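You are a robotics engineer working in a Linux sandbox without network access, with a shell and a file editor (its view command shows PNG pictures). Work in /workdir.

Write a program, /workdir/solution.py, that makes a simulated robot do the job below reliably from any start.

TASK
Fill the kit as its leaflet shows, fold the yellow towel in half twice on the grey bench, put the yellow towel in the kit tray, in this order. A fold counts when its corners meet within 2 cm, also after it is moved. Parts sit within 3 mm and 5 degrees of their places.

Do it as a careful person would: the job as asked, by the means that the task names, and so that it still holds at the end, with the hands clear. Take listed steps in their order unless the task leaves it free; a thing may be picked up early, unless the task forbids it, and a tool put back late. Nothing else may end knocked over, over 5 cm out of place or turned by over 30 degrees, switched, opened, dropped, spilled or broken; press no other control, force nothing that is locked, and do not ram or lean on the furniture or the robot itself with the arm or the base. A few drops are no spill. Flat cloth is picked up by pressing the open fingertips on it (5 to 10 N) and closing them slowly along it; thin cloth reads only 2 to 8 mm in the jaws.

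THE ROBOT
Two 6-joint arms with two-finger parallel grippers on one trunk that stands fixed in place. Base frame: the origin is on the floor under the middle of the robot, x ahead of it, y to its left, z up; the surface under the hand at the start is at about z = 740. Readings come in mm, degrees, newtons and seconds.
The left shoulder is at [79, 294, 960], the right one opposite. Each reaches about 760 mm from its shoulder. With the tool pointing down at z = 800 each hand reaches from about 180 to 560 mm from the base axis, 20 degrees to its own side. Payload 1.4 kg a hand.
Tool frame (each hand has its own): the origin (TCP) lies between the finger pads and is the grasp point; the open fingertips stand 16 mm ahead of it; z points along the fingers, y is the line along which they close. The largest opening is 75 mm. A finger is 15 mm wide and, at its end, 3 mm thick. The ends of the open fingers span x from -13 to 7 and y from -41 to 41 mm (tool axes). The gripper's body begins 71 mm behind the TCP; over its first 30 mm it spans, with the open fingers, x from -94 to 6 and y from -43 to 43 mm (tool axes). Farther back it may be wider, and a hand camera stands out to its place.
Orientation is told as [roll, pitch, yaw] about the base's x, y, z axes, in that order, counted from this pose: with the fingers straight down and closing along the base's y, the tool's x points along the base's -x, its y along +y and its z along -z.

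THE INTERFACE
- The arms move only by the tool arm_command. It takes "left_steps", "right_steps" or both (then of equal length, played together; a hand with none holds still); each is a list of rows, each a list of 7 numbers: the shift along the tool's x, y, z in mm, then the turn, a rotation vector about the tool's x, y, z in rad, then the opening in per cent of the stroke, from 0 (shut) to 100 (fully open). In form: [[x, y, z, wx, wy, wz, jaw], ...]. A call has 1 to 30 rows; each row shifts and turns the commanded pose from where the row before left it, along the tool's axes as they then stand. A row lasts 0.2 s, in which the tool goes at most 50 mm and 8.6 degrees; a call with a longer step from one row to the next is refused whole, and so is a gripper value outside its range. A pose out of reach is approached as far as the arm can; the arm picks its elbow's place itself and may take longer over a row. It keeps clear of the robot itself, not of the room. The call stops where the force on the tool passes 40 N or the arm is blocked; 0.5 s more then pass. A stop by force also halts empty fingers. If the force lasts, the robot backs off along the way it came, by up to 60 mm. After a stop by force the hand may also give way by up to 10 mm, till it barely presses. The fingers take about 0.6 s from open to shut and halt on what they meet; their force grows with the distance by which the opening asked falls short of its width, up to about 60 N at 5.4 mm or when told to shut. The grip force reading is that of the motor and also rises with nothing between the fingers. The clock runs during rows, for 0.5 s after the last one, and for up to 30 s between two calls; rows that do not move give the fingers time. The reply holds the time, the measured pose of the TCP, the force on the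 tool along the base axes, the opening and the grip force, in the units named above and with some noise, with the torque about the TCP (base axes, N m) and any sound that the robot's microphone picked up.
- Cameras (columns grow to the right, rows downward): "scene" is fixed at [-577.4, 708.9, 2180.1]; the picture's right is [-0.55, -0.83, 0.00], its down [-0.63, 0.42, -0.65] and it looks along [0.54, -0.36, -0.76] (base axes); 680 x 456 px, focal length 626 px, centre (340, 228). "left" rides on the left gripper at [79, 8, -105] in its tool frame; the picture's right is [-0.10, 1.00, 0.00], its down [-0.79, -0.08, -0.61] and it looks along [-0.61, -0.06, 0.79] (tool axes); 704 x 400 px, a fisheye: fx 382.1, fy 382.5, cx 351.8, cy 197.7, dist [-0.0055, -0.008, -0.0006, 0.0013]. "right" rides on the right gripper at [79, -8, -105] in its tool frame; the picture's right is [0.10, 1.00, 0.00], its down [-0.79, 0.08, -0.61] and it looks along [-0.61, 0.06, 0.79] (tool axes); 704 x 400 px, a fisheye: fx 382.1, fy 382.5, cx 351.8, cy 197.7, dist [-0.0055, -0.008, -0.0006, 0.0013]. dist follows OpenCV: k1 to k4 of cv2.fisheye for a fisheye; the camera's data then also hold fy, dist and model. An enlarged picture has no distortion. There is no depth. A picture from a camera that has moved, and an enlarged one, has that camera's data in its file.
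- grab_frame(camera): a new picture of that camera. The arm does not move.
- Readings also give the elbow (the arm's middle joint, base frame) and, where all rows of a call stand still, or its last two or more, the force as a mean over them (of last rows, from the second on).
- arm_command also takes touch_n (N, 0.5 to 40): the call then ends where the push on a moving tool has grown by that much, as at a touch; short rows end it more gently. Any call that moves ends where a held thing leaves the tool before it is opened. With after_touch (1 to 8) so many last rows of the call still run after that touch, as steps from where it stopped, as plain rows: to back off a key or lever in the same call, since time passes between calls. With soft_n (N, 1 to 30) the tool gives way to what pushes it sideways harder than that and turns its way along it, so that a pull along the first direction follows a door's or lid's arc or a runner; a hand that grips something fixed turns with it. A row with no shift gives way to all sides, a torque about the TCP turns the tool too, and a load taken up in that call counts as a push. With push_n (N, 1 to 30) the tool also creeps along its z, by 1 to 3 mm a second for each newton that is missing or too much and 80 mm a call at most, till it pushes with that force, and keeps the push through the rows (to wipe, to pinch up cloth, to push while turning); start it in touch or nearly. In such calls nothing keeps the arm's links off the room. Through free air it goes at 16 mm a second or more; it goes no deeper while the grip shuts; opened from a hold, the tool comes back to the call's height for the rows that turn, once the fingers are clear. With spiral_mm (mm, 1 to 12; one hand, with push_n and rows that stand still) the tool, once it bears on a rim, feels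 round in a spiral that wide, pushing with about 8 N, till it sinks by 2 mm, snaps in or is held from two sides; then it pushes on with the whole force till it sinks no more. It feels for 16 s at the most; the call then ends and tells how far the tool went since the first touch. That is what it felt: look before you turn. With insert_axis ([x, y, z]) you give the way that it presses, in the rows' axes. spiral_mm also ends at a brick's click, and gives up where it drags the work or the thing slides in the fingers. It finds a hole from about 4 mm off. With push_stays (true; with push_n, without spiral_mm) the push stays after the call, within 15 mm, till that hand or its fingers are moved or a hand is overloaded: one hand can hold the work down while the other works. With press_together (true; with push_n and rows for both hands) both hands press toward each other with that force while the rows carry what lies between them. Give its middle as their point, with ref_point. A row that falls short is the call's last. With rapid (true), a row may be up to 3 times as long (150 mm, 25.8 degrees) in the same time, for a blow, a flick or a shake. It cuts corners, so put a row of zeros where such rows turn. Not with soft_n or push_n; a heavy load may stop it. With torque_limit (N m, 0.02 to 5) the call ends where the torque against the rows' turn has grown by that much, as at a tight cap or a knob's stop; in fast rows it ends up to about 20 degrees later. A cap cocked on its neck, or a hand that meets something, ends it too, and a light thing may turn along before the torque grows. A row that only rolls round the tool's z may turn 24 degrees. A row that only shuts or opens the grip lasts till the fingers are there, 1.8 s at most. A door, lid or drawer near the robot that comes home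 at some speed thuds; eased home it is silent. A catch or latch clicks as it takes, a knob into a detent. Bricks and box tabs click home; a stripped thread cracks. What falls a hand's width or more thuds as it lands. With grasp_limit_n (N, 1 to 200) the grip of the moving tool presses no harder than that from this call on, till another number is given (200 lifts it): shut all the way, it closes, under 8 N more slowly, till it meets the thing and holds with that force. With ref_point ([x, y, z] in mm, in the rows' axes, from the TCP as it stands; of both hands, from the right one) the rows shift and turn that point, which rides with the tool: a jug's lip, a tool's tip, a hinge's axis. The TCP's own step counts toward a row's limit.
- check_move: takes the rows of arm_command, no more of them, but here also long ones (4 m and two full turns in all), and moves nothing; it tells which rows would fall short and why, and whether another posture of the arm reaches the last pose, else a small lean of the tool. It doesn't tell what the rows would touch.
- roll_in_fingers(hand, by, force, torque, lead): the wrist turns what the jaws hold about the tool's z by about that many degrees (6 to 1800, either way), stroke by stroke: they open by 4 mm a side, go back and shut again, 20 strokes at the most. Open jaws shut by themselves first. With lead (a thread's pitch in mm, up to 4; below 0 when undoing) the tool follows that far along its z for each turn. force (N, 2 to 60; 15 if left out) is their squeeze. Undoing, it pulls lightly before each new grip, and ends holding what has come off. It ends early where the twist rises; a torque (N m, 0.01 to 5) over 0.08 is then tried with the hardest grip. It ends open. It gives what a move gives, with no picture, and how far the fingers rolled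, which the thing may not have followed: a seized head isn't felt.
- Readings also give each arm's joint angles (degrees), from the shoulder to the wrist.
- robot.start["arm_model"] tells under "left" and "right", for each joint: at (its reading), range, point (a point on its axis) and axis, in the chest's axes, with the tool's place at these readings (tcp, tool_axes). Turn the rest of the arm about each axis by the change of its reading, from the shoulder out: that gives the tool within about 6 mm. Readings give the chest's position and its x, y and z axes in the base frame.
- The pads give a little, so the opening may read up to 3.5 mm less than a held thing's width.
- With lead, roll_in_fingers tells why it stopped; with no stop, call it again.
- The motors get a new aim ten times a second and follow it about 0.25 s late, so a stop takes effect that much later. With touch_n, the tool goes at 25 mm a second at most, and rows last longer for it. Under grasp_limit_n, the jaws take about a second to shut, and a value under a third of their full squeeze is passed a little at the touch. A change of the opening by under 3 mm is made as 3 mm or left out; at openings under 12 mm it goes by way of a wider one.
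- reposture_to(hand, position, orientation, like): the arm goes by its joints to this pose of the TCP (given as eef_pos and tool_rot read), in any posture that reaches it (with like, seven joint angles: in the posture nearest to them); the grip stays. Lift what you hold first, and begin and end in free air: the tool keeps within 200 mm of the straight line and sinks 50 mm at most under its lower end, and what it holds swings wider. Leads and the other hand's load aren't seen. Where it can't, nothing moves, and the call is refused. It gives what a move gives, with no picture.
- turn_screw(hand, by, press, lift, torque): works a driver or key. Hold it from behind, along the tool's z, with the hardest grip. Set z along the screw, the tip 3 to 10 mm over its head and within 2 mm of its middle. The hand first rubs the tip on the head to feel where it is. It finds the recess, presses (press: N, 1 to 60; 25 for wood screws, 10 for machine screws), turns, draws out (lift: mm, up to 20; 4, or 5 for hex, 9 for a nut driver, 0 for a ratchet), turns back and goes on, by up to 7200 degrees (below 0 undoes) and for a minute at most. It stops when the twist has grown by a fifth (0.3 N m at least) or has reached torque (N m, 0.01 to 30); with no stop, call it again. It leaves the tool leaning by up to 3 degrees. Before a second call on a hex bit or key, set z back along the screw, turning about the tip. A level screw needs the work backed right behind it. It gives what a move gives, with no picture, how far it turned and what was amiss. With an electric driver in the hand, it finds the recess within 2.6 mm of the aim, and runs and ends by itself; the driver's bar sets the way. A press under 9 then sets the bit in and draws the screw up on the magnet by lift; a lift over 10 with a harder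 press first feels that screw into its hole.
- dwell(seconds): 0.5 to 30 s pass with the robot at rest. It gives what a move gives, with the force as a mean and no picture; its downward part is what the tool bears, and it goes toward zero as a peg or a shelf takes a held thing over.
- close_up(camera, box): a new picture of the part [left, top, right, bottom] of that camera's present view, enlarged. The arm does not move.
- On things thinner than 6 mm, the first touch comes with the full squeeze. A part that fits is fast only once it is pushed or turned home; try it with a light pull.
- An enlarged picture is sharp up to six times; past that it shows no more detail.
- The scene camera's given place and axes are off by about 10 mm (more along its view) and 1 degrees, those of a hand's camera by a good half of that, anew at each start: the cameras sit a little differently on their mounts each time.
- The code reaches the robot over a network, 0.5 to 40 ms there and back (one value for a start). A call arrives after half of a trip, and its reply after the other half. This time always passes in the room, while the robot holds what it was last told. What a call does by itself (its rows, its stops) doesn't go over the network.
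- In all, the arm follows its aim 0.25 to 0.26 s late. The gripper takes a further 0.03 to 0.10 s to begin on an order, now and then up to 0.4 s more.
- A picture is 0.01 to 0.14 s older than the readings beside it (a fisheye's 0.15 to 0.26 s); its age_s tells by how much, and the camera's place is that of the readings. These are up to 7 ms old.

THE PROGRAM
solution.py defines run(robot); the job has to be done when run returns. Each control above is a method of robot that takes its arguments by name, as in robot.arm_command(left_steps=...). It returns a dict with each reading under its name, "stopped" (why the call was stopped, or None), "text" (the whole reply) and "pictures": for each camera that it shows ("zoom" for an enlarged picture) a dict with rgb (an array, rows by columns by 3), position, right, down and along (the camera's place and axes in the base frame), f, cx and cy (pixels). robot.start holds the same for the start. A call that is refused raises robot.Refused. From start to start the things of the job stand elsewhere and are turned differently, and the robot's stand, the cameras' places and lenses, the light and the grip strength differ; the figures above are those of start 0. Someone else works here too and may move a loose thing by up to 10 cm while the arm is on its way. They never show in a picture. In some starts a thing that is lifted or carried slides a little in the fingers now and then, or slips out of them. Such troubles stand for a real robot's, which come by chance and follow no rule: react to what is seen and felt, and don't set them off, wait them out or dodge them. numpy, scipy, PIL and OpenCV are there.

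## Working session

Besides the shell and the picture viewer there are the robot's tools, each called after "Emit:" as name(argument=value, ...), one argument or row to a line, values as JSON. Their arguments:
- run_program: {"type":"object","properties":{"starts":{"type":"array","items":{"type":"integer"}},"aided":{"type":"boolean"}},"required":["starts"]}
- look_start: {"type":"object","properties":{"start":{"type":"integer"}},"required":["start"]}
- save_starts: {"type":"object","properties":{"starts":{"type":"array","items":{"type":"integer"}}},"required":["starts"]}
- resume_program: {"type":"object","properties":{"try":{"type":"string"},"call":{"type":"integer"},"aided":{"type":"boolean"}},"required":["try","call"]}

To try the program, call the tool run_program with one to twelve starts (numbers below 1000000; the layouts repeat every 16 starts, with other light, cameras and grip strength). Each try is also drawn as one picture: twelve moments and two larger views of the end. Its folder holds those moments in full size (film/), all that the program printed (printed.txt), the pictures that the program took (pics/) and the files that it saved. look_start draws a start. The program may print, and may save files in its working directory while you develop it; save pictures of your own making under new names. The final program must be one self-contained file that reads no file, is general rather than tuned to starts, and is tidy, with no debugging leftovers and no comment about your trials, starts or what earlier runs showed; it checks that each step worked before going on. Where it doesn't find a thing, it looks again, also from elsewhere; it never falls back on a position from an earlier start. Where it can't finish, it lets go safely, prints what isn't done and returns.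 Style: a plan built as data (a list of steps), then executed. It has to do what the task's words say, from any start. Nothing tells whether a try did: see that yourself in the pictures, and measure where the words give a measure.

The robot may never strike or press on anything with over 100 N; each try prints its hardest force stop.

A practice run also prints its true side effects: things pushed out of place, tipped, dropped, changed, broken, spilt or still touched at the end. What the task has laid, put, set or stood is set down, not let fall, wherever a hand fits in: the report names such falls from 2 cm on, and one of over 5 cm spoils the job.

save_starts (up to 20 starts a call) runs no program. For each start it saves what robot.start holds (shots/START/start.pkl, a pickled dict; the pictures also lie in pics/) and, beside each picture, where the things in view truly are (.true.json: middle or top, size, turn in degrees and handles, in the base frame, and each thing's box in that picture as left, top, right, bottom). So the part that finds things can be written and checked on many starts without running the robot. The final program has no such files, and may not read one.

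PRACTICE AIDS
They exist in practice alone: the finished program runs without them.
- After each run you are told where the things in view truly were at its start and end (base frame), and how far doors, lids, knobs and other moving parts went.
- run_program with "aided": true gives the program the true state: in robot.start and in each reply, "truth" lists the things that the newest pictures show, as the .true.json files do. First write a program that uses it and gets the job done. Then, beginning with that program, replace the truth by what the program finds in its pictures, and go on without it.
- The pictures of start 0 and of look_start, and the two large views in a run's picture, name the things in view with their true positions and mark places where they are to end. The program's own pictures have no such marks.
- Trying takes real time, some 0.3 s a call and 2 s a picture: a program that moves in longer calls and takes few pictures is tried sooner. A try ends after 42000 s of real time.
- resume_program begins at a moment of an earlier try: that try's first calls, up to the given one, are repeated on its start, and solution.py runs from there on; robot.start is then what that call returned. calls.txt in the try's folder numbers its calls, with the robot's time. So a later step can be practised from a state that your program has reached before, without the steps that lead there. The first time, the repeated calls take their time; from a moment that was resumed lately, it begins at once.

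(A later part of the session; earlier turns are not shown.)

```bash
cd /workdir && cat src/i_fold.py dev/dbg.py dev/m3.py mk.sh lg.sh
```

```text
# ---------------------------------------------------------------- folding the towel

def folding_place(work):
    """The middle of the stretch of bench that both hands reach best."""
    between = (work.left.shoulder + work.right.shoulder)[:2] / 2
    near = max(BENCH[0, 0] + 45, between[0] + 205)
    return np.array([near + TOWEL_SIDE / 2, max(between[1], 50)])


def slide_tray(work, goal):
    """Take the tray by its side wall and slide it to this pose."""
    arm, wall = work.right, np.array([-15, TRAY_WALL / 2 - TRAY_HALF[1], 11])
    work.park(work.left)
    for _ in range(4):
        refind_tray(work, arm)
        distance, angle = gap(work.tray, goal)
        if distance < 12 and angle < 5:
            return
        leans = np.arange(-20, 45, 4)
        grips = tip_pose(wall, hand_axes(0, leans))
        room = np.min([hand_room(work, arm, tray @ grips, 30) for tray in (work.tray, goal)], 0)
        grip = grips[np.argmax(np.minimum(room, 1) - 0.01 * abs(leans))]
        arm.jaw = 30
        work.swing(arm, shifted(work.tray @ grip, 35 * UP))
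        work.move({arm: [work.tray @ grip]}, step=10)
        work.set_jaws({arm: 0}, grasp_limit_n=40)
        if arm.width > TRAY_WALL / 3:
            work.move({arm: [goal @ grip]}, step=12, rest=1)
            work.settle({arm: goal @ grip}, 4)
            work.bear_down([arm], 0)
            work.tray = levelled(arm.tool @ inverse(grip))
        work.set_jaws({arm: 30})
        work.move({arm: [shifted(arm.tool, 50 * UP)]}, step=15)
    raise Failure("the tray would not slide")


def make_room(work):
    """Slide the tray to the right, out of the way of the towel."""
    y = np.clip(folding_place(work)[1] - 400, BENCH[0, 1] + TRAY_HALF[1] + 25, 0)
    slide_tray(work, pose([0, y, 0]))


def corner_doubt(corner):
    """How unlike one of the towel's own corners this corner of its outline is."""
    return abs(corner[1] - 88) / (15 if corner[1] > 88 else 30)


def trail_out(work):
    """Lift the towel by one corner and trail it out across the bench."""
    middle = folding_place(work)
    for place, _, inward in sorted(work.towel.corners(), key=lambda c: corner_doubt(c) + work.random.uniform()):
        tools = plan_pinch(work, [place + 16 * toward(inward)], inward, 40)
        if tools:
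            break
    else:
        raise Failure("no corner of the towel can be reached")
    log('trail', place, inward, [a.hand for a in tools])
    pinch(work, tools, 50)
    hanger = Hanger(work, tools, 90)
    hanger.go([at_height(hanger.frame, 150)])
    end = pose(raised(middle + [-40, -110]), yawed(90))
    hanger.lay(end, 1.3 * TOWEL_SIDE)
    see_towel(work, apply(end, raised(grid([-20, -130], [460, 130], 30)).reshape(-1, 3)))


def hang_out(work, tools):
    """Lift the towel by two spots of its rim, stretch it and lay it down toward the robot."""
    middle = folding_place(work)
    pinch(work, tools, 50)
    hanger = Hanger(work, tools, 0)
    hanger.go([at_height(hanger.frame, 120), pose(raised(middle + [60, 0], TOWEL_SIDE + 30))])
    if hanger.loaded:
        hanger.tighten()
    end = pose(raised(middle + [15 - TOWEL_SIDE / 2, 0]))
    hanger.lay(end, TOWEL_SIDE - 25, work.leaflet_room(end[:3, 3]) / np.cos(np.radians(LEAFLET_LEAN)) - 15)
    see_towel(work, middle + grid([-180, -180], [180, 180], 30).reshape(-1, 2))


def edge_grips(work):
    """Pinches at the two corners of the outline that most likely span one of the towel's edges, or None."""
    shape, pairs = work.towel, []
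    for first, second in itertools.permutations(shape.corners(), 2):
        span, along = length(second[0] - first[0]), unit(second[0] - first[0])
        bulge = -((shape.points - first[0]) @ left_of(along)).min()
        doubt = (min(corner_doubt(first), 3) + min(corner_doubt(second), 3)
                 + abs(span - TOWEL_SIDE + 8) / 30 + bulge / 20)
        if span > 0.7 * TOWEL_SIDE:
            places = [first[0] + 24 * along + 14 * left_of(along), second[0] - 24 * along + 14 * left_of(along)]
            pairs.append((doubt, places, heading(along) + 90))
    for doubt, places, axis in sorted(pairs, key=lambda pair: pair[0]):
        tools = plan_pinch(work, places, axis, 30) if doubt < 8 else None
        log('pair', doubt, places, tools is not None)
        if tools:
            return tools
    return None


def is_flat(shape):
    _, size, stray = shape.rectangle()
    log('shape', round(shape.area / TOWEL_SIDE ** 2, 2), size, stray, [(c[0].round(), round(c[1])) for c in shape.corners()])
    return size.min() > 0.93 * TOWEL_SIDE and stray < 16


def find_towel(work):
    see_towel(work, grid([-170, 170], [150, 550], 30).reshape(-1, 2))


def spread_once(work):
    if is_flat(work.towel):
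        return
    tools = edge_grips(work) if work.towel.area > 0.36 * TOWEL_SIDE ** 2 or length(np.ptp(work.towel.points, axis=0)) > 400 else None
    if tools:
        hang_out(work, tools)
    else:
        trail_out(work)


def fold(work, crease, size, end):
    """Pinch up the towel along the y axis of the frame `crease`, and lay it down doubled at `end`."""
    places = apply(crease, np.outer([-1, 1], [0, size[1] / 2 - 32, 0]))
    tools = plan_pinch(work, places, heading(crease[:3, 0]))
    if tools is None:
        raise Failure("the towel's middle line cannot be reached")
    log('fold', size, places, [(a.hand, round(heading(-t[:3, 0])), round(np.degrees(np.arccos(-t[2, 2])))) for a, t in tools.items()])
    pinch(work, tools, 56)
    hanger = Hanger(work, tools, heading(end[:3, 0]))
    hanger.widen(6)
    hanger.go([at_height(hanger.frame, size[0] / 2 + 15)], 18)
    hanger.lay(end, size[0] / 2 - 18)
    is_flat(see_towel(work, apply(end, raised(grid([-40, -size[1] / 2 - 20], size / 2 + 20, 30)).reshape(-1, 3))))


def fold_once(work):
    frame, size, _ = work.towel.rectangle()
    fold(work, frame @ twist([0, 0, 0, 0, 0, 90]), size[::-1], pose(raised(folding_place(work) + [0, -65]), yawed(90)))


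def fold_again(work):
    size, depth = work.towel.rectangle()[1], 46
    hanger = take_near_end(work, depth)
    hang = size[0] - depth
    end = pose([work.right.shoulder[0] + 420, folding_place(work)[1], 0], yawed(180))
    hanger = Hanger(work, hanger.hands, 180)
    hanger.go([hanger.frame @ pose([-60, 0, 150]), end @ pose([-70, 0, hang + 25])], rest=3)
    say(work, 'hung')
    for stations in ([(-62, hang + 8), (60, hang - 30), (100, hang - 55), (160, hang - 135)], [(110, 95)]):
        hanger.go([end @ pose([x, 0, z]) for x, z in stations], 20, 1)
        say(work, stations[-1])
    work.tag = 'snap'
    for arm in work.arms:
        work.look(arm)
    c = C()
    c = c[np.argsort(c[:, 2])[:2]].mean(0)
    end = pose([c[0], c[1] - size[1] / 2 + 5, 0], yawed(180))
    hanger.put_down(end, depth)
    is_flat(see_towel(work, apply(end, raised(grid([-30, -110], [200, 110], 30)).reshape(-1, 3))))


def fetch_tray(work):
    slide_tray(work, np.eye(4))


def stow_towel(work):
    (frame, size, _), arm, depth = work.towel.rectangle(), work.right, 30
    side, opening = frame @ twist([0, -size[1] / 2, 0, 0, 0, 90]), depth + 12
    tools, _ = cheapest({arm: pinches(work, arm, apply(side, [depth - opening / 2, 0, 0]), heading(side[:3, 0]), 0, 3)})
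    pinch(work, tools, opening, side[:3, 0])
    hanger = Hanger(work, tools, heading(side[:3, 0]))
    end = work.tray @ pose(BAY_MIDDLE + [0, depth - size[1] / 2, 0], yawed(90))
    run = apply(inverse(end), hanger.frame[:3, 3])[0]
    for x, z in ((run - 50, 30), (200, 55), (130, 55), (60, 40), (10, 15), (-4, 5)):
        hanger.go([end @ pose([x, 0, z])], 15)
        say(work, (x, z))
    work_jaws(work, tools, [8, 16, 24, 32, 32], end[:3, 0])
    hanger.go([end @ pose([-20, 0, 70])], 15)
    work.face(arm, apply(work.tray, raised(grid([-50, -100], [160, 100], 50)).reshape(-1, 3)), within=600)
    work.tag = 'end'
    work.look(arm)
    say(work, 'end')

import pickle, time
np.set_printoptions(precision=1,suppress=True,linewidth=200)
_T0=time.time()
def log(*a):
    import re
    t=' '.join(map(str,a));t=re.sub(r'np\.\w+|array|, dtype=\w+|[()]','',t);t=re.sub(r'(\.\d\d)\d+',r'\1',t);t=re.sub(r' +',' ',t).replace('[ ','[').replace(' ]',']')
    with open('out.txt','a') as f:print(f'{getattr(Rig,"n",0)}:',t,file=f)
_call=Rig.call;Rig.n=0;SETTLE=[];Rig.truth={};VIEWS=[]
def _dcall(self,control,**k):
    r=_call(self,control,**k);Rig.n+=1;self.last=r
    for t in r.get('truth') or []:
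        if 'centre' in t:Rig.truth[t['name']]=t
    if r.get('stopped') and 'touch' not in str(r['stopped']):log('STOP',r['stopped'])
    if 'out of reach' in r.get('text',''):log('REACH',[l[:11]+l[56:190] for l in r['text'].split('\n') if 'out of reach' in l])
    return r
Rig.call=_dcall
_look=Rig.look
def _dlook(self,arm,at=None):
    v=_look(self,arm,at);d=dict(v.__dict__);d['clear']=(v.clear>0);VIEWS.append(dict(view=d,n=Rig.n,hand=arm.hand,tool=arm.tool,width=arm.width,truth=dict(Rig.truth),T0=getattr(Rig,'T0',None),tag=getattr(self,'tag','')));return v
Rig.look=_dlook
def save_state(w,f='state.pkl'):
    pickle.dump(dict(arms=[(a.rough_stand,a.errors) for a in w.arms],truth=Rig.truth,extra={k:v for k,v in w.__dict__.items() if k in('tray','leaflet','bench')}),open(f,'wb'))
def save_views():pickle.dump(VIEWS,open('views.pkl','wb'))
def load_state(w,S):
    for a,(r,e) in zip(w.arms,S['arms']):a.rough_stand=r;a.set_errors(e);a.calibrated=True
    w.__dict__.update(S['extra']);Rig.truth.update(S['truth'])
def TT():
    t=Rig.truth['kit tray'];return inverse(pose([*t['centre'][:2],740],yawed(t['yaw']+90)))
import traceback
def guarded(f):
    def run(robot):
        try:f(robot)
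        except Failure as e:log('FAILURE',e)
        except Exception:open('out.txt','a').write(traceback.format_exc()[-900:])
        finally:save_views();log('real time',round(time.time()-_T0))
    return run

import os,hashlib
def startup(robot):
    w=Workplace(robot);key=hashlib.md5(robot.start['pictures']['scene']['rgb'][::40,::40].tobytes()[:0]+repr((robot.start['pictures']['scene']['position'],robot.start['left_eef_pos'])).encode()).hexdigest()[:8];f=f'/workdir/dev/cal/{key}.pkl'
    if os.path.exists(f):
        load_state(w,pickle.load(open(f,'rb')));w.set_jaws({a:0 for a in w.arms});w.park(w.left)
    else:
        find_tray(w)
        for h in HANDS:calibrate_arm(w,h)
        save_state(w,f)
    return w
def C():return apply(Rig.T0,Rig.truth['yellow towel']['own_corners']).round().astype(int) if 'yellow towel' in Rig.truth else np.zeros(0)
def say(w,t,extra=None):log(t,*[(a.width,round(apply(a.tool,[0,0,16])[2])) for a in w.arms],C().tolist() if extra is None else list(extra.values()))
def _key(r):return '/workdir/dev/cp/%.1f_%.0f_%.0f.pkl'%(r['clock'],*[np.round(sum(r[h+'_eef_pos'])/5) for h in HANDS])
def checkpoint(w,k,name):
    r=w.call('dwell',seconds=.5);rb=w.robot;w.robot=None
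    import io,sys
    S=dict(w=_plain(w),n=Rig.n,k=k,truth=Rig.truth,T0=getattr(Rig,'T0',None),pos=r['left_eef_pos']+r['right_eef_pos']);pickle.dump(S,open(_key(r),'wb'));pickle.dump(S,open(f'cp{Rig.n}.pkl','wb'));w.robot=rb;log('CP next',k,name,'t',r['clock'],round(time.time()-_T0))
def _plain(w):
    d=dict(w.__dict__);d.pop('last',0);d.pop('left');d.pop('right');d['arms']=[{**a.__dict__,'lens':a.lens.__dict__} for a in w.arms]
    d['orders']=[o.__dict__ for o in w.orders];d['parts']={w.orders.index(o):p.__dict__ for o,p in w.parts.items()};d['filled']=[w.orders.index(o) for o in w.filled];d['towel']=w.towel and w.towel.__dict__;return d
def _mk(c,d):o=c.__new__(c);o.__dict__.update(d);return o
def _work(d):
    w=_mk(Workplace,d);w.left,w.right=w.arms=[_mk(Arm,{**a,'lens':_mk(View,a['lens'])}) for a in d['arms']];w.orders=[_mk(Part,o) for o in d['orders']]
    w.parts={w.orders[i]:_mk(Part,p) for i,p in d['parts'].items()};w.filled={w.orders[i] for i in d['filled']};w.towel=d['towel'] and _mk(Shape,d['towel']);return w
def restore(robot):
    import glob
    r=robot.start
    if r['clock']==0:
        Rig.truth.update({t['name']:t for t in r.get('truth') or [] if 'centre' in t})
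        w=startup(robot)
        if Rig.truth:Rig.T0=TT()
        return w,0
    L=[pickle.load(open(f,'rb')) for f in glob.glob('/workdir/dev/cp/*.pkl') if abs(float(f.split('/')[-1].split('_')[0])-r['clock'])<.35]
    S=min(L,key=lambda S:length(np.subtract(S['pos'],r['left_eef_pos']+r['right_eef_pos'])));w=_work(S['w']);w.robot=robot;Rig.n=S['n'];Rig.truth.update(S['truth']);Rig.T0=S['T0'];return w,S['k']
def steps(robot,L,first=None):
    w,k=restore(robot)
    for i in range(k if first is None else first,len(L)):
        f,*a=L[i] if isinstance(L[i],tuple) else (L[i],)
        f(w,*a);checkpoint(w,i+1,f.__name__)
    return w
KIT=[find_leaflet,read_leaflet,find_parts,(fill_pockets,'jar'),(fill_pockets,'stamp'),make_room,find_towel]
@guarded
def run(robot):steps(robot,KIT+[spread_once]*4+[fold_once,fold_again,stow_towel,fetch_tray])
#!/bin/bash
cd /workdir; cat src/[a-y]_*.py dev/dbg.py "$@" > solution.py; python3 -m py_compile solution.py; cat src/[a-y]_*.py > dev/sol.py; cat >> dev/sol.py <<'F'

import pickle
np.set_printoptions(precision=1,suppress=True,linewidth=200)
VIEWS=[{}]
def log(*a):print(*a)
def views(run):
    L=pickle.load(open(f'/workdir/runs/{run}/views.pkl','rb'))
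    for l in L:
        v=View.__new__(View);v.__dict__.update(l['view']);v.clear=v.clear.astype(np.float32);l['view']=v
    return L
def TT(truth):
    t=truth['kit tray'];return inverse(pose([*t['centre'][:2],740],yawed(t['yaw']+90)))
def _mk(c,d):o=c.__new__(c);o.__dict__.update(d);return o
def _work(d):
    w=_mk(Workplace,d);w.left,w.right=w.arms=[_mk(Arm,{**a,'lens':_mk(View,a['lens'])}) for a in d['arms']];w.orders=[_mk(Part,o) for o in d['orders']]
    w.parts={w.orders[i]:_mk(Part,p) for i,p in d['parts'].items()};w.filled={w.orders[i] for i in d['filled']};w.towel=d['towel'] and _mk(Shape,d['towel']);return w
def cp(run,n):return _work(pickle.load(open(f'/workdir/runs/{run}/cp{n}.pkl','rb'))['w'])
def say(*a):pass
F
#!/bin/bash
cd /workdir; for r in $(ls runs | tail -${1:-1}); do [ ${1:-1} -gt 1 ] && echo "== $r"; grep -v -E " hold |seated|plan seats|True \[.?., .?., .?., 0|'jar'| down 1|CP next [1-4] ${2:+|$2}" runs/$r/out.txt | cut -c1-${3:-190}; done
```

```bash
cd /workdir && cat src/b_tray.py src/c_cell.py
```

```text
# ---------------------------------------------------------------- the tray

TRAY_HALF = np.array([166.0, 114.0])
TRAY_RIM, TRAY_FLOOR, TRAY_WALL = 26.0, 5.0, 6.0
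FOAM_TOP, FOAM_END = 17.0, -58.0
FOAM_MIDDLE, FOAM_HALF = np.array([-109.0, 0.0, FOAM_TOP]), np.array([51.0, 108.0])
BAY_MIDDLE = np.array([54.0, 0.0, TRAY_FLOOR])
PART_HEIGHT = 40.0
HALF_WIDTH = {"jar": 17.0, "stamp": 14.0}
POCKET_PLAY = 1.0
POCKETS = ([("jar", np.array([-85.0, y])) for y in (64, 0, -64)]
           + [("stamp", np.array([-136.0, y])) for y in (78, 26, -26, -78)])


def section(kind, count=20):
    """Points round a jar's or a stamp's section of half width 1, with their outward normals."""
    if kind == "jar":
        points = toward(np.arange(count) * 360 / count)
        return points, points
    normals = np.repeat(toward(np.arange(4) * 90), count // 4, 0)
    return normals + np.tile(np.linspace(-0.75, 0.75, count // 4), 4)[:, None] * left_of(normals), normals


def straight_edge(first, last, z, bright_side):
    count = int(length(np.subtract(last, first)) / 6)
    return np.c_[raised(np.linspace(first, last, count), z), np.tile(raised(bright_side), (count, 1))]


def tray_edges(eye, taken):
    """The tray's edges that `eye` sees past the parts in the pockets `taken`.

    Each row holds a point and the direction of the edge's brighter side.
    """
    (x, y), (inner_x, inner_y) = TRAY_HALF, TRAY_HALF - TRAY_WALL
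    lines = [([-inner_x, 4 - inner_y], [-inner_x, inner_y - 4], [-1, 0]),
             ([FOAM_END, 4 - inner_y], [FOAM_END, inner_y - 4], [1, 0])]
    if inner_x - eye[0] > eye[2] / 4:
        lines.append(([inner_x, 6 - inner_y], [inner_x, inner_y - 6], [1, 0]))
    for side in (-1, 1):
        lines += [([4 - x, side * y], [x - 4, side * y], [0, -side]),
                  ([side * x, 4 - y], [side * x, y - 4], [-side, 0]),
                  ([4 - inner_x, side * inner_y], [FOAM_END - 4, side * inner_y], [0, side])]
        if inner_y - side * eye[1] > eye[2] / 4:
            lines.append(([FOAM_END + 15, side * inner_y], [inner_x - 8, side * inner_y], [0, side]))
    edges = [straight_edge(first, last, TRAY_RIM, bright) for first, last, bright in lines]
    for kind, middle in POCKETS:
        half = HALF_WIDTH[kind] + POCKET_PLAY
        shape, normals = section(kind)
        points = middle + half * shape
        for z, other in ((FOAM_TOP, TRAY_FLOOR), (TRAY_FLOOR, FOAM_TOP)):
            slope = (eye[:2] - points) / (eye[2] - z)
            past = np.linalg.norm(points + slope * (other - z) - middle, 2 if kind == "jar" else np.inf, axis=1)
            rim = points + slope * (TRAY_RIM - z)
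            seen = (past < half - 0.3) & (abs(rim - FOAM_MIDDLE[:2]) < FOAM_HALF - 2).all(1)
            edges.append(np.c_[raised(points, z), raised(-normals)][seen])
    edges = np.vstack(edges)
    for middle, z in itertools.product(taken, np.linspace(FOAM_TOP, TRAY_FLOOR + PART_HEIGHT, 3)):
        sight = eye - edges[:, :3]
        edges = edges[length(edges[:, :2] + sight[:, :2] * (z - edges[:, 2:3]) / sight[:, 2:] - middle) > 22]
    return edges


def edge_normals(view, frame, edges):
    """Pixels of the edge points and the direction across each edge in the picture."""
    points, sides = edges[:, :3], edges[:, 3:6]
    along = edges[:, 6:9] if edges.shape[1] > 6 else np.cross(sides, UP)
    pixels, ahead, aside = (view.project(apply(frame, points + 0.5 * step)) for step in (0, along, sides))
    across = unit(left_of(ahead - pixels))
    return pixels, across * np.sign(np.sum(across * (aside - pixels), 1))[:, None]


def seek_edges(image, clear, pixels, across, reach):
    """Offset of the strongest rise near each pixel (of the strongest change, in a colour image)."""
    offsets = np.arange(-reach - 1, reach + 1.01, 0.5)
    places = pixels[:, None] + offsets[:, None] * across[:, None]
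    values = sample(image, places)
    rise, offsets = values[:, 2:] - values[:, :-2], offsets[1:-1]
    rise = length(rise) if rise.ndim == 3 else rise
    peak = np.argmax((rise * np.exp(-0.5 * (offsets / reach) ** 2))[:, 1:-1], 1) + 1
    strength = rise[np.arange(len(peak)), peak]
    weights = np.clip(rise - 0.4 * strength[:, None], 0, None) * (abs(offsets - offsets[peak, None]) < 2.1)
    visible = sample(clear, places).min(1) > 0.99
    return weights @ offsets / (weights.sum(1) + 1e-9), visible & (strength > 5), visible


def fit_edges(view, image, frame, model, reaches, freedom, close=0.8):
    """Move `frame` till the model's edges lie on those of the image.

    `freedom` tells how far each shift and turn of the frame may be expected to go. Returns the
    frame, the number of edge points that fit within `close` pixels and their share of those in view.
    """
    guess, change = frame, np.zeros(6)
    stiffness = np.diag(0.1 / np.maximum(freedom, 1e-4) ** 2)
    for reach in reaches:
        edges = model(apply(inverse(frame), view.eye))
        pixels, across = edge_normals(view, frame, edges)
        offsets, found, visible = seek_edges(image, view.clear, pixels, across, reach)
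        if found.sum() < 12:
            return guess, 0, 0.0
        points, across, aims = edges[found, :3], across[found], (pixels + across * offsets[:, None])[found]
        for _ in range(3):
            trials = [guess @ twist(change + step) for step in np.vstack([np.zeros(6), 0.01 * np.eye(6)])]
            misses = np.sum((aims - view.project(apply_each(np.array(trials), points))) * across, -1)
            slopes, miss = (misses[0] - misses[1:]) / 0.01, misses[0]
            weighted = slopes / (1 + (4 * miss / reach) ** 2)
            change += np.linalg.solve(weighted @ slopes.T + stiffness, weighted @ miss - stiffness @ change)
        frame = guess @ twist(change)
    fitting = int(np.sum(abs(miss) < close))
    return frame, fitting, fitting / visible.sum()


def brightness(rgb):
    return cv2.GaussianBlur(rgb[..., :2].mean(-1).astype(np.float32), (0, 0), 0.7)


def track_tray(view, guess, reaches, taken=(), freedom=(30, 30, 30, 6, 6, 6)):
    """The tray's pose in this picture, or None if it isn't near the guess."""
    frame, fitting, share = fit_edges(view, brightness(view.rgb), guess, lambda eye: tray_edges(eye, taken),
                                      reaches, freedom)
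    view.dbg = (fitting, round(share, 2))
    return frame if fitting > 90 and share > 0.62 or fitting > 45 and share > 0.85 else None


def tray_template(yaw, step, taken):
    """The dark foam with its pale rim and pockets, from above."""
    points = grid([-140, -140], [140, 140], step) @ yawed(yaw)[:2, :2] + FOAM_MIDDLE[:2]
    off = abs(points - FOAM_MIDDLE[:2]) - FOAM_HALF
    inside, pale = off.max(-1) < TRAY_WALL, off.max(-1) > 0
    for kind, middle in POCKETS:
        pale |= length(points - middle) < HALF_WIDTH[kind]
    for middle in taken:
        inside &= length(points - middle) > 22
    template = inside * (pale - pale[inside].mean())
    return template.astype(np.float32), inside.astype(np.float32)


def search_tray(view, taken=(), step=5.0):
    """The tray's pose from anywhere in this picture, or None."""
    points = raised(grid(view.eye[:2] - 550, view.eye[:2] + 550, step), FOAM_TOP)
    colours, seen = view.colours(points)
    if not seen.any():
        return None
    plan = brightness(np.where(seen[..., None], colours, np.median(colours[seen])))
    matches = []
    for yaw in range(0, 360, 6):
        template, inside = tray_template(yaw, step, taken)
        mean, square = (cv2.filter2D(plan ** power, -1, inside / inside.sum()) for power in (1, 2))
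        score = cv2.filter2D(plan, -1, template) / np.sqrt(np.maximum(square - mean ** 2, 0) + 200)
        best = np.unravel_index(np.argmax(score), score.shape)
        matches.append((score[best], pose(points[best], yawed(yaw)) @ pose(-FOAM_MIDDLE)))
    matches.sort(key=lambda match: -match[0])
    for (_, guess), first in itertools.product(matches[:5], (8, 16)):
        frame = track_tray(view, guess, (first, first, 8, 6, 4, 3, 2, 2), taken)
        if frame is not None:
            return frame
    return None


# ---------------------------------------------------------------- the workplace

BENCH = np.array([[-200.0, -440.0], [420.0, 800.0]])
LEAFLET_LEAN, LEAFLET_HEIGHT = 30.0, 275.0


class Workplace(Rig):
    """The robot together with what it knows of the bench."""

    def __init__(self, robot):
        super().__init__(robot)
        self.tray = np.eye(4)
        self.leaflet = None
        self.orders = []
        self.parts = {}
        self.filled = set()
        self.towel = None
        self.random = np.random.default_rng(0)

    @property
    def taken(self):
        return [order.place for order in self.filled]

    def leaflet_room(self, points):
        """Distance of points from the leaflet; till it is found, from all the space behind the tray."""
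        if self.leaflet is None:
            return TRAY_HALF[0] + 0.25 * points[..., 2] - points[..., 0]
        foot, half_width = self.leaflet
        x, y, z = np.moveaxis(apply(inverse(foot), points), -1, 0)
        lean = np.radians(LEAFLET_LEAN)
        return outside(z * np.sin(lean) - x * np.cos(lean), abs(y) - half_width, z - LEAFLET_HEIGHT)

    def tray_room(self, points):
        x, y, z = np.moveaxis(apply(inverse(self.tray), points), -1, 0)
        beyond = outside(abs(x) - TRAY_HALF[0], abs(y) - TRAY_HALF[1])
        walls = np.minimum(abs(beyond + TRAY_WALL / 2), abs(x - FOAM_END - TRAY_WALL / 2)) - TRAY_WALL / 2
        return np.min([outside(beyond, z - TRAY_FLOOR), outside(beyond, x - FOAM_END, z - FOAM_TOP),
                       outside(np.maximum(beyond, walls), z - TRAY_RIM)], 0)

    def drawn_in(self, arm, bearing, z=200.0):
        return pose(raised(arm.shoulder[:2] + 300 * toward(bearing), z), hand_axes(bearing))

    def route(self, arm, goal, floor):
        """A way to the pose through free air above `floor`, with the hand drawn in if need be."""
        first, last = (at_height(tool, max(tool[2, 3], floor)) for tool in (arm.tool, goal))
        bearings = [arm.bearing(tool[:3, 3]) for tool in (first, last)]
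        near, far = (self.drawn_in(arm, bearing, floor + 20) for bearing in bearings)
        high = [self.drawn_in(arm, bearing) for bearing in bearings]
        routes, other = [], self.other(arm)
        for detour in ([], [near], [far], high[:1], high[1:], high):
            path = arm.joint_path([first, *detour, last])
            path[:, 2, 3] = np.maximum(path[:, 2, 3], floor)
            room = np.min([self.leaflet_room(apply_each(path, arm.outline(arm.width))).min(1) - 45,
                           arm.body_room(path) - 5, arms_apart((arm, path), (other, other.tool[None]))[:, 0] - 25], 0)
            routes.append((np.maximum(-room, 0).max() + 4 * len(routes), [first, *path, goal]))
        return min(routes, key=lambda route: route[0])[1]

    def swing(self, arm, goal, floor=110.0):
        """Go to a pose through free air; returns whether the hand got there."""
        for extra in (0, 0, 50):
            self.move({arm: self.route(arm, goal, floor + extra)}, rest=2)
            if gap(arm.tool, goal)[0] < 14:
                return True
            log('RESYNC', gap(arm.tool, goal))
            arm.forget_command()
        return False

    def park(self, arm):
        """Fold the arm away to its own side."""
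        goal = self.drawn_in(arm, heading(arm.stand[:3, 0]) + (65 if arm is self.left else -65), 220)
        if gap(arm.tool, goal)[0] > 40:
            self.swing(arm, goal)

    def lookouts(self, arm, count=30000):
        """A random choice of tool poses in free air from which the camera can look round."""
        bearing = np.radians(self.random.uniform(-110, 110, count))
        reach, z = self.random.uniform(170, 620, count), self.random.uniform(110, 400, count)
        places = np.c_[arm.pivot[:2] + reach[:, None] * toward(np.degrees(bearing)), BENCH_HEIGHT + z]
        wrists = self.random.uniform([-65, -45, -110], [20, 45, 110], (count, 3))
        axes = turn(bearing[:, None] * UP) @ Rotation.from_euler("YXZ", wrists, degrees=True).as_matrix()
        tools = arm.stand @ pose(places, axes @ FINGERS_DOWN)
        tools = tools[arm.slack(tools) > 5]
        points = apply_each(tools, arm.outline(arm.width))
        free = (points[..., 2] > 90) & (self.leaflet_room(points) > 45)
        return tools[free.all(1) & (arm.body_room(tools) > 35)]

    @staticmethod
    def in_sight(arm, tools, points, border=12):
        """For each tool pose, which of the points its camera would have in plain view."""
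        lens = arm.lens
        lens.frame, lens.clear = arm.mount, np.ones_like(lens.clear)
        for hull in gripper_hulls(arm.width):
            lens.hide(hull, border + 8)
        pixels = lens.pixels(apply_each(inverse(tools @ arm.mount), points))
        inside = ((pixels > border) & (pixels < lens.size - border)).all(-1)
        columns, rows = np.moveaxis(np.clip(pixels, 0, lens.size - 1).astype(int), -1, 0)
        return inside & (lens.clear[rows, columns] > 0)

    def face(self, arm, points, border=20, within=400, normal=UP, steepness=0.7):
        """Take the camera to where it sees most of the points well; returns which it sees."""
        tools = self.lookouts(arm)
        sight = (tools @ arm.mount)[:, None, :3, 3] - points
        squareness = unit(sight) @ normal
        seen = self.in_sight(arm, tools, points, border) & (length(sight) < within) & (squareness > steepness)
        effort = length(arm.angles_for(tools) - arm.angles_for(arm.tool))
        best = np.argmax((seen * (1 + squareness)).mean(1) - 0.02 * effort)
        if seen[best].any():
            self.swing(arm, tools[best])
        return seen[best]

    def survey(self, arm, points, most, **wishes):
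        """Pictures that between them show the points."""
        for _ in range(most):
            seen = self.face(arm, points, **wishes)
            if seen.any():
                yield self.look(arm)
            if seen.all() or not seen.any():
                return
            points = points[~seen]


def find_tray(work):
    """Look round for the tray, and found the bench frame on it."""
    work.set_jaws({arm: 0 for arm in work.arms})
    work.park(work.left)
    arm = work.right
    for reach, bearing in itertools.product((260, 350), (30, -10, 55, -45)):
        place = raised(arm.shoulder[:2] + reach * toward(bearing), 230)
        work.move({arm: arm.joint_path([arm.tool, pose(place, hand_axes(bearing - 25))])}, rest=2)
        view = work.look(arm)
        tray = search_tray(view)
        if tray is not None:
            arm.calibrate([(view.read_frame, inverse(tray) @ view.frame)])
            work.left.rough_stand = arm.rough_stand
            work.left.set_errors(work.left.errors)
            return
    raise Failure("the kit tray is nowhere to be seen")


def foam_marks(work):
    return apply(work.tray, raised(grid([-160, -108], [-52, 108], 27), FOAM_TOP)).reshape(-1, 3)


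def calibrate_arm(work, hand, wanted=10):
    """Learn the arm's errors by looking at the tray from many postures."""
    arm, other = work.arms if hand == "left" else work.arms[::-1]
    work.park(other)
    marks = foam_marks(work)
    sightings, visited = [], [arm.angles_for(arm.tool)]
    for _ in range(3 * wanted):
        tools = work.lookouts(arm)
        sight = (tools @ arm.mount)[:, :3, 3] - marks.mean(0)
        tools = tools[(length(sight) < 400) & (unit(sight)[:, 2] > 0.7)]
        tools = tools[np.argsort(-work.in_sight(arm, tools, marks, 20).mean(1), kind="stable")[:60]]
        angles = arm.angles_for(tools)
        novelty = length((angles[:, None] - visited) * [2, 1, 1, 1, 1.5, 0.7]).min(1)
        visited.append(angles[np.argmax(novelty)])
        work.swing(arm, tools[np.argmax(novelty)])
        view = work.look(arm)
        tray = track_tray(view, work.tray, (14, 9, 6, 4, 3, 2, 2)) if sightings else None
        tray = search_tray(view) if tray is None else tray
        if tray is None:
            log('cal lost')
            continue
        sightings.append((view.read_frame, work.tray @ inverse(tray) @ view.frame))
        misfit = arm.calibrate(sightings)
        if misfit.max() > 4:
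            log('cal pop', hand, len(sightings), misfit.round(1))
            sightings.pop(int(np.argmax(misfit)))
            arm.calibrate(sightings)
        if len(sightings) == wanted:
            log('cal', hand, misfit.round(1))
            arm.calibrated = True
            return
    raise Failure(f"the {hand} arm could not be calibrated on the tray")


def refind_tray(work, arm):
    """Look where the tray stands now."""
    for shift in ([0, 0, 0], [0, -90, 0], [0, 90, 0], [90, 0, 0]):
        work.face(arm, foam_marks(work) + shift, border=50, within=450)
        view = work.look(arm)
        tray = track_tray(view, work.tray, (12, 8, 5, 3, 2, 2), work.taken)
        tray = search_tray(view, work.taken) if tray is None else tray
        if tray is not None:
            log('refind', tray[:3, 3], heading(tray[:3, 0]))
            work.tray = levelled(tray)
            return
    raise Failure("the kit tray was lost from sight")
```

```bash
cd /workdir && cat src/f_kit.py src/e_leaflet.py
```

```text
# ---------------------------------------------------------------- filling the kit

GRIP_HEIGHT, PAD_AHEAD, CARRY_HEIGHT = 36.0, 8.0, 54.0
JAW_SPARE = 18.0


def hand_points(arm, opening):
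    """The hand's outline, with further points all along the fingers."""
    shares = np.array([0.1, 0.2, 0.35, 0.5, 0.75])[:, None, None]
    fingers = [hull[:4] + shares * (hull[4:] - hull[:4]) for hull in gripper_hulls(opening, 84)[:2]]
    return np.vstack([arm.outline(opening), *fingers[0], *fingers[1]])


def parts_room(work, points, but):
    """Distance of points from all parts but one."""
    room = np.full(points.shape[:-1], 500.0)
    for order, frame in known_frames(work, but).items():
        x, y, z = np.moveaxis(apply(inverse(frame), points), -1, 0)
        across = [np.hypot(x, y)] if order.kind == "jar" else [abs(x), abs(y)]
        along = np.maximum(z - PART_HEIGHT, -z)
        room = np.minimum(room, outside(*np.subtract(across, HALF_WIDTH[order.kind]), along))
    return room


def hand_merit(work, order, tools, opening):
    """How freely the hand can come down to each pose and rise again; negative where it cannot."""
    arm = work.right
    above = shifted(tools, CARRY_HEIGHT * UP)
    merit = np.min([arm.slack(tools) - 1.5, arm.slack(above) - 1.5,
                    arm.body_room(tools) - 6, arm.body_room(above) - 6], 0)
    shape = hand_points(arm, opening)
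    points, margin = apply_each(tools[merit > 0], shape), np.where(shape[:, 2] > -10, 0, 6)
    rooms = [points[..., 2] - margin - 1, work.leaflet_room(points) - 6, parts_room(work, points, order) - 3,
             work.tray_room(points) - margin + 1]
    merit[merit > 0] = np.minimum(merit[merit > 0], np.min(rooms, (0, 2), initial=8))
    return merit


def grip_pose(yaw, lean, roll=0.0):
    """The hand's pose in the frame of the part that it grips."""
    return pose((GRIP_HEIGHT - PAD_AHEAD) * UP, hand_axes(yaw, lean, roll)) @ pose([0, 0, -PAD_AHEAD])


def grips(work, order, askew, spare):
    """Ways to take a part: the hand's poses, how the part then sits in it, and their merits."""
    part = work.parts[order]
    yaws = np.arange(0, 360, 10) if order.kind == "jar" else np.add.outer(np.arange(0, 360, 90), askew)
    leans = np.arange(-180, 180, 4) if part.fallen else np.arange(-24, 57, 4)
    yaw, lean, roll = (axis.ravel() for axis in np.meshgrid(yaws, leans, np.arange(-12, 13, 4)))
    tools = part.frame @ grip_pose(yaw, lean, roll)
    slew = wrapped(yaw, 90) * (order.kind == "stamp")
    holds = inverse(grip_pose(yaw - slew, lean))
    merit = hand_merit(work, order, tools, 2 * HALF_WIDTH[order.kind] + spare)
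    fit = merit > 0
    return tools[fit], holds[fit], (merit - 0.1 * abs(lean) - 0.5 * abs(roll) - 0.3 * abs(slew))[fit]


def seats(work, order):
    """The poses in which a part may sit in its pocket."""
    yaws = np.arange(0, 360, 15) if order.kind == "jar" else np.zeros(1)
    return work.tray @ order.frame @ pose([0, 0, 0], turn(np.radians(yaws)[:, None] * UP))


def resting_places(work, order):
    """Free places on the bench, within easy reach, where a part can be stood and taken anew."""
    arm = work.right
    points = raised(grid(*BENCH + [[50, 50], [0, -700]], 20), 15).reshape(-1, 3)
    room = np.min([parts_room(work, points, order), work.tray_room(points), work.leaflet_room(points)], 0)
    ease = np.minimum(room, 70) - 0.3 * abs(length(points[:, :2] - arm.shoulder[:2]) - 370)
    chosen = raised(points[room > 40][np.argsort(-ease[room > 40])[:12]])
    return np.array([pose(place, yawed(yaw)) for place in chosen for yaw in range(0, 360, 30)]).reshape(-1, 4, 4)


def lying_places(work, order):
    """Places where a part that cannot be stood up in one go can be laid on its side."""
    sides = np.array([twist([0, 0, HALF_WIDTH[order.kind], 0, 90, 0]) @ pose(-PART_HEIGHT / 2 * UP, yawed(yaw))
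                      for yaw in range(0, 360, 90)])
    return (resting_places(work, order)[:, None] @ sides).reshape(-1, 4, 4)


def best_goal(work, order, hold, goals):
    """The one among these poses of a part that is easiest to reach with the part so held, or None."""
    tools = goals @ inverse(hold)
    merit = hand_merit(work, order, tools, 2 * HALF_WIDTH[order.kind] + 8)
    effort = abs(work.right.angles_for(tools)[:, 5]) + abs(heading(goals[:, :3, 0])) / 100
    top_outward = np.sum(goals[:, :3, 2] * unit(goals[:, :3, 3] - work.right.shoulder) * [1, 1, 0], 1)
    ease = np.where(merit > 0, merit - effort + 10 * top_outward, -np.inf)
    return goals[np.argmax(ease)] if (merit > 0).any() else None


def plan_transfer(work, order, destination, spare):
    """The best grip, hold and goal that take a part to one of the poses that `destination` gives."""
    if work.parts[order].fallen and destination is seats:
        return None
    tools, holds, merits = grips(work, order, [0] if destination is seats else np.arange(-40, 41, 10), spare)
    goals = destination(work, order)
    lowest = apply_each(goals[:4, None] @ inverse(holds), work.right.outline(STROKE / 2))[..., 2].min(-1)
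    usable = np.flatnonzero((lowest > 3).any(0))
    for k in usable[np.argsort(-merits[usable])][:150]:
        goal = best_goal(work, order, holds[k], goals)
        if goal is not None:
            return tools[k], holds[k], goal
    return None


def holding(arm, order):
    return arm.width > 2 * HALF_WIDTH[order.kind] - 6


def seen_hold(view, tool, kind, hold):
    """How the part sits in the hand by this picture; it may have slid or swung in the fingers."""
    frame = fit_part(view, tool, kind, tool @ hold, (9, 1, 14, 0, 21, 0))
    return hold if frame is None else inverse(tool) @ frame


def drawn_back(tool, share=1.0):
    """The pose from which the hand goes in for this grip."""
    return shifted(tool @ pose([0, 0, -24 * share]), 18 * share * UP)


def aim(work, order, tool):
    """Look at the part from just above; returns the corrected grip, or None if the part is elsewhere."""
    arm, expected = work.right, work.parts[order]
    work.tag = 'hover'
    view = work.look(arm)
    noticed = not expected.fallen and order in notice_parts(work, view, expected.place + [[-130], [130]])
    distance, angle = gap(expected.frame, work.parts[order].frame)
    if distance > 8 or angle > 10:
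        log('moved', distance, angle)
        return None
    frame = fit_part(view, arm.tool, order.kind, work.parts[order].frame, (14, 12, 14, 0, 0, 0))
    log('take', order.kind, round(heading(order.tint)), expected.place, noticed, view.dbg)
    if frame is None and not noticed:
        find_parts(work, [order])
        return None
    return shifted(tool, (work.parts[order].frame if frame is None else frame)[:3, 3] - expected.frame[:3, 3])


def take(work, order, tool, spare):
    """Grip the part and lift it; returns whether it is in the hand."""
    arm = work.right
    arm.jaw = 2 * HALF_WIDTH[order.kind] + spare
    work.swing(arm, drawn_back(tool), GRIP_HEIGHT + CARRY_HEIGHT)
    tool = aim(work, order, tool)
    if tool is None:
        return False
    work.move({arm: [drawn_back(tool, 0.65), shifted(tool, 1.5 * UP)]}, step=10, rest=1)
    work.settle({arm: tool}, 3, 2)
    work.set_jaws({arm: 0}, grasp_limit_n=40)
    work.move({arm: [shifted(tool, CARRY_HEIGHT * UP)]}, step=18)
    if holding(arm, order):
        del work.parts[order]
    return holding(arm, order)


def tray_near(work, view):
    """The tray's pose as this picture shows it, if it is still where it was."""
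    return track_tray(view, work.tray, (12, 8, 5, 3, 2, 2), work.taken, (10, 10, 3, 1, 1, 3))


def line_up(work, order, hold, seat):
    """Bring the held part just over its pocket; returns how it is held and where the seat is."""
    arm, tray = work.right, work.tray
    for clearance in (22, 18):
        view = work.look(arm)
        VIEWS[-1].update(hold=hold, kind=order.kind)
        hold = seen_hold(view, arm.tool, order.kind, hold)
        d = view.dbg
        view.hide(body_points(order.kind, arm.tool @ hold, 2), 2)
        tray = tray_near(work, view)
        log('  hold', *d, 'tray', view.dbg)
        if tray is None or not holding(arm, order):
            return hold, None
        work.tray = levelled(tray)
        work.move({arm: [shifted(tray @ seat @ inverse(hold), clearance * UP)]}, step=12, rest=1)
    return hold, tray @ seat


def sink(work, hold, seat):
    """Lower the part into its pocket; if it lands on the foam, try again a little to each side."""
    arm, goal = work.right, seat @ inverse(hold)
    depth = FOAM_TOP - TRAY_FLOOR

    def offset():
        return (inverse(seat) @ arm.tool @ hold)[:3, 3]

    o = []
    for aside in [np.zeros(2), *2.2 * toward(heading(goal[:3, 0]) + np.array([0, 180, 90, 270]))]:
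        above = shifted(goal, raised(aside, depth + 4))
        work.move({arm: [above]}, step=4, rest=1)
        work.settle({arm: above}, 1.8, 2)
        work.move({arm: [shifted(arm.aim, raised(0.4 * (above - arm.tool)[:2, 3], -depth - 1))]}, step=4, rest=1)
        o.append(offset())
        if offset()[2] < depth - 4:
            work.move({arm: [shifted(arm.aim, -5 * UP)]}, step=3, rest=1)
        if offset()[2] < 3:
            log('  down', len(o), *o, offset(), SETTLE[-2:])
            return True
    log('  stuck', *o)
    return False


def is_seated(work, view, order):
    """Whether the picture shows the part down in its pocket, the right way round."""
    tray = tray_near(work, view)
    seat = (work.tray if tray is None else tray) @ order.frame
    for part in parts_in(view, seat[:2, 3] + [[-40], [40]], seat[2, 3]):
        distance, angle = gap(seat, part.turned_like(order).frame)
        log('  seated', view.dbg, round(distance, 1), round(angle, 1), part.dbg)
        if order_for(work, part) is order and distance < 2.5 and (order.kind == "jar" or angle < 4):
            return True
    return False


def insert(work, order, hold, seat):
    """Put the held part into its pocket, and take it up again as long as it does not sit well."""
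    arm, width = work.right, 2 * HALF_WIDTH[order.kind]
    seat = inverse(work.tray) @ seat
    for _ in range(3):
        above = shifted(work.tray @ seat @ inverse(hold), (CARRY_HEIGHT - TRAY_FLOOR) * UP)
        if not (work.swing(arm, above, GRIP_HEIGHT + CARRY_HEIGHT) and holding(arm, order)):
            break
        work.tag = 'held'
        hold, place = line_up(work, order, hold, seat)
        if place is None:
            refind_tray(work, arm)
        elif sink(work, hold, place):
            goal = arm.tool
            work.move({arm: [goal]})
            work.set_jaws({arm: width + 8})
            work.move({arm: [shifted(goal, 25 * UP)]}, step=9)
            arm.jaw = width + JAW_SPARE
            work.move({arm: [shifted(goal, 55 * UP)]}, rest=2)
            work.filled.add(order)
            work.tag = 'done'
            if is_seated(work, work.look(arm), order):
                return
            work.filled.remove(order)
            work.move({arm: [shifted(goal, 4 * UP)]}, step=12, rest=1)
            work.set_jaws({arm: 0})
    set_down(work, order, hold, best_goal(work, order, hold, resting_places(work, order)))


def set_down(work, order, hold, place):
    """Stand the held part on the bench, and see where it is."""
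    arm = work.right
    if holding(arm, order):
        if place is None:
            raise Failure(f"there is no room to set the {order.kind} down")
        work.swing(arm, shifted(place @ inverse(hold), 22 * UP), GRIP_HEIGHT + CARRY_HEIGHT)
        goal = place @ inverse(seen_hold(work.look(arm), arm.tool, order.kind, hold))
        work.move({arm: [shifted(goal, 8 * UP), shifted(goal, -UP)]}, step=5, rest=1)
        work.set_jaws({arm: 2 * HALF_WIDTH[order.kind] + JAW_SPARE})
        work.move({arm: [shifted(goal, 45 * UP)]}, step=15, rest=2)
        work.tag = 'rest'
        if order in notice_parts(work, work.look(arm), place[:2, 3] + [[-80], [80]]):
            return
    find_parts(work, [order])


def fill_pockets(work, kind):
    """Put all parts of this kind into their pockets, the nearest first."""
    for _ in range(25):
        pending = [order for order in work.parts if order.kind == kind]
        if not pending:
            return
        pending.sort(key=lambda order: length(work.parts[order].place - work.right.shoulder[:2]))
        for destination, spare, order in itertools.product((seats, resting_places, lying_places),
                                                           (JAW_SPARE, JAW_SPARE / 2), pending):
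            transfer = plan_transfer(work, order, destination, spare)
            if transfer:
                break
        else:
            raise Failure(f"no {kind} that is left can be reached")
        tool, hold, goal = transfer
        log('plan', destination.__name__, np.degrees(np.arccos(-tool[2, 2])))
        if take(work, order, tool, spare):
            (insert if destination is seats else set_down)(work, order, hold, goal)
    raise Failure(f"not every {kind} went into its pocket")


# ---------------------------------------------------------------- the leaflet

def tray_box(tray):
    corners = np.array(list(itertools.product((-1, 1), (-1, 1), (0, 1))))
    return apply(tray, corners * [*TRAY_HALF, TRAY_RIM])


def leaflet_foot(views):
    """The longest straight step from grey to white behind the tray: its frame and half its length."""
    along = np.arange(BENCH[0, 1], 560.0, 4.0)
    lines = np.array([pose([x, 0, 0], yawed(yaw)) for x in range(160, 360, 2) for yaw in range(-20, 21)])
    gain, count = 0, 0
    for view in views:
        (grey, near), (white, far) = (view.colours(apply_each(lines, along[:, None] * [0, 1, 0] + [x, 0, 0]))
                                      for x in (-6, 4))
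        rise = np.log((white + 1.0) / (grey + 1.0)).min(-1)
        gain, count = gain + near * far * np.clip(rise - 0.14, -0.1, 0.1), count + near * far
    total = np.cumsum(np.where(count, gain / np.maximum(count, 1), -0.005), 1)
    line, last = np.unravel_index(np.argmax(total - np.minimum.accumulate(total, 1)), total.shape)
    first = np.argmin(total[line, :last + 1])
    return lines[line] @ pose([0, (along[first] + along[last]) / 2, 0]), (along[last] - along[first]) / 2


def find_leaflet(work):
    """Find where the leaflet stands, so that it can be read and kept clear of."""
    views = []
    for middle in (60, -60, 180, 0):
        strip = raised(grid([190, middle - 300], [290, middle + 300], 50)).reshape(-1, 3)
        for view in work.survey(work.right, strip, 2, within=750, steepness=0.3):
            view.hide(tray_box(work.tray), 2)
            views.append(view)
        foot, half_width = leaflet_foot(views)
        if half_width > 195:
            work.leaflet = foot, half_width
            return
    raise Failure("the leaflet was not found")


def drawn_foam(view, board, quarter):
    """The corners of the dark foam in the plan that this quarter of the leaflet shows."""
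    colours, seen = view.colours(apply(board, raised(grid(*quarter, 0.25))))
    dark = seen & (colours[..., 1] < 0.4 * np.percentile(colours[..., 1], 90))
    dark = cv2.morphologyEx(np.uint8(dark), cv2.MORPH_OPEN, np.ones((6, 6)))
    outlines = cv2.findContours(dark, cv2.RETR_EXTERNAL, cv2.CHAIN_APPROX_SIMPLE)[0]
    if not outlines:
        return None
    corners = quarter[0] + 0.25 * cv2.boxPoints(cv2.minAreaRect(max(outlines, key=cv2.contourArea)))[:, ::-1]
    return apply(board, raised(corners[np.argsort(heading(corners - corners.mean(0)))]))


def drawn_parts(view, corners):
    """The parts that the plan shows in the pockets, with their frames in the tray."""
    foam = FOAM_MIDDLE[:2] + np.array([[-1, -1], [1, -1], [1, 1], [-1, 1]]) * FOAM_HALF
    to_leaflet = np.linalg.lstsq(raised(foam, 1), corners, rcond=None)[0]
    image = np.float32(1.6 * view.rgb / np.percentile(view.rgb, 90, (0, 1)))
    return [describe(kind, pose(raised(middle, TRAY_FLOOR)),
                     lambda points: sample(image, view.project(raised(points, 1) @ to_leaflet)))
            for kind, middle in POCKETS]


def read_leaflet(work):
    """Read from the leaflet's plan which part goes into which pocket, and which way round."""
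    arm, (foot, half_width) = work.right, work.leaflet
    board = foot @ twist([0, 0, 0, 0, LEAFLET_LEAN - 90, 0])
    quarter = np.array([[6, 30 - half_width], [130, -25]])
    marks = apply(board, raised(grid(*quarter, 30))).reshape(-1, 3)
    for within in (330, 400, 480):
        work.face(arm, marks, within=within, normal=board[:3, 2], steepness=0.6)
        corners = drawn_foam(work.look(arm, marks), board, quarter)
        if corners is None:
            continue
        view = work.look(arm, corners + 0.3 * (corners - corners.mean(0)))
        orders = drawn_parts(view, corners)
        log([(o.kind, round(heading(o.tint)), round(length(o.tint), 2)) for o in orders])
        distinct = all(first.unlikeness(second) > 20 for first, second in itertools.combinations(orders, 2))
        if distinct and all(length(order.tint) > 0.15 for order in orders):
            work.orders = orders
            return
    raise Failure("the leaflet could not be read")
```

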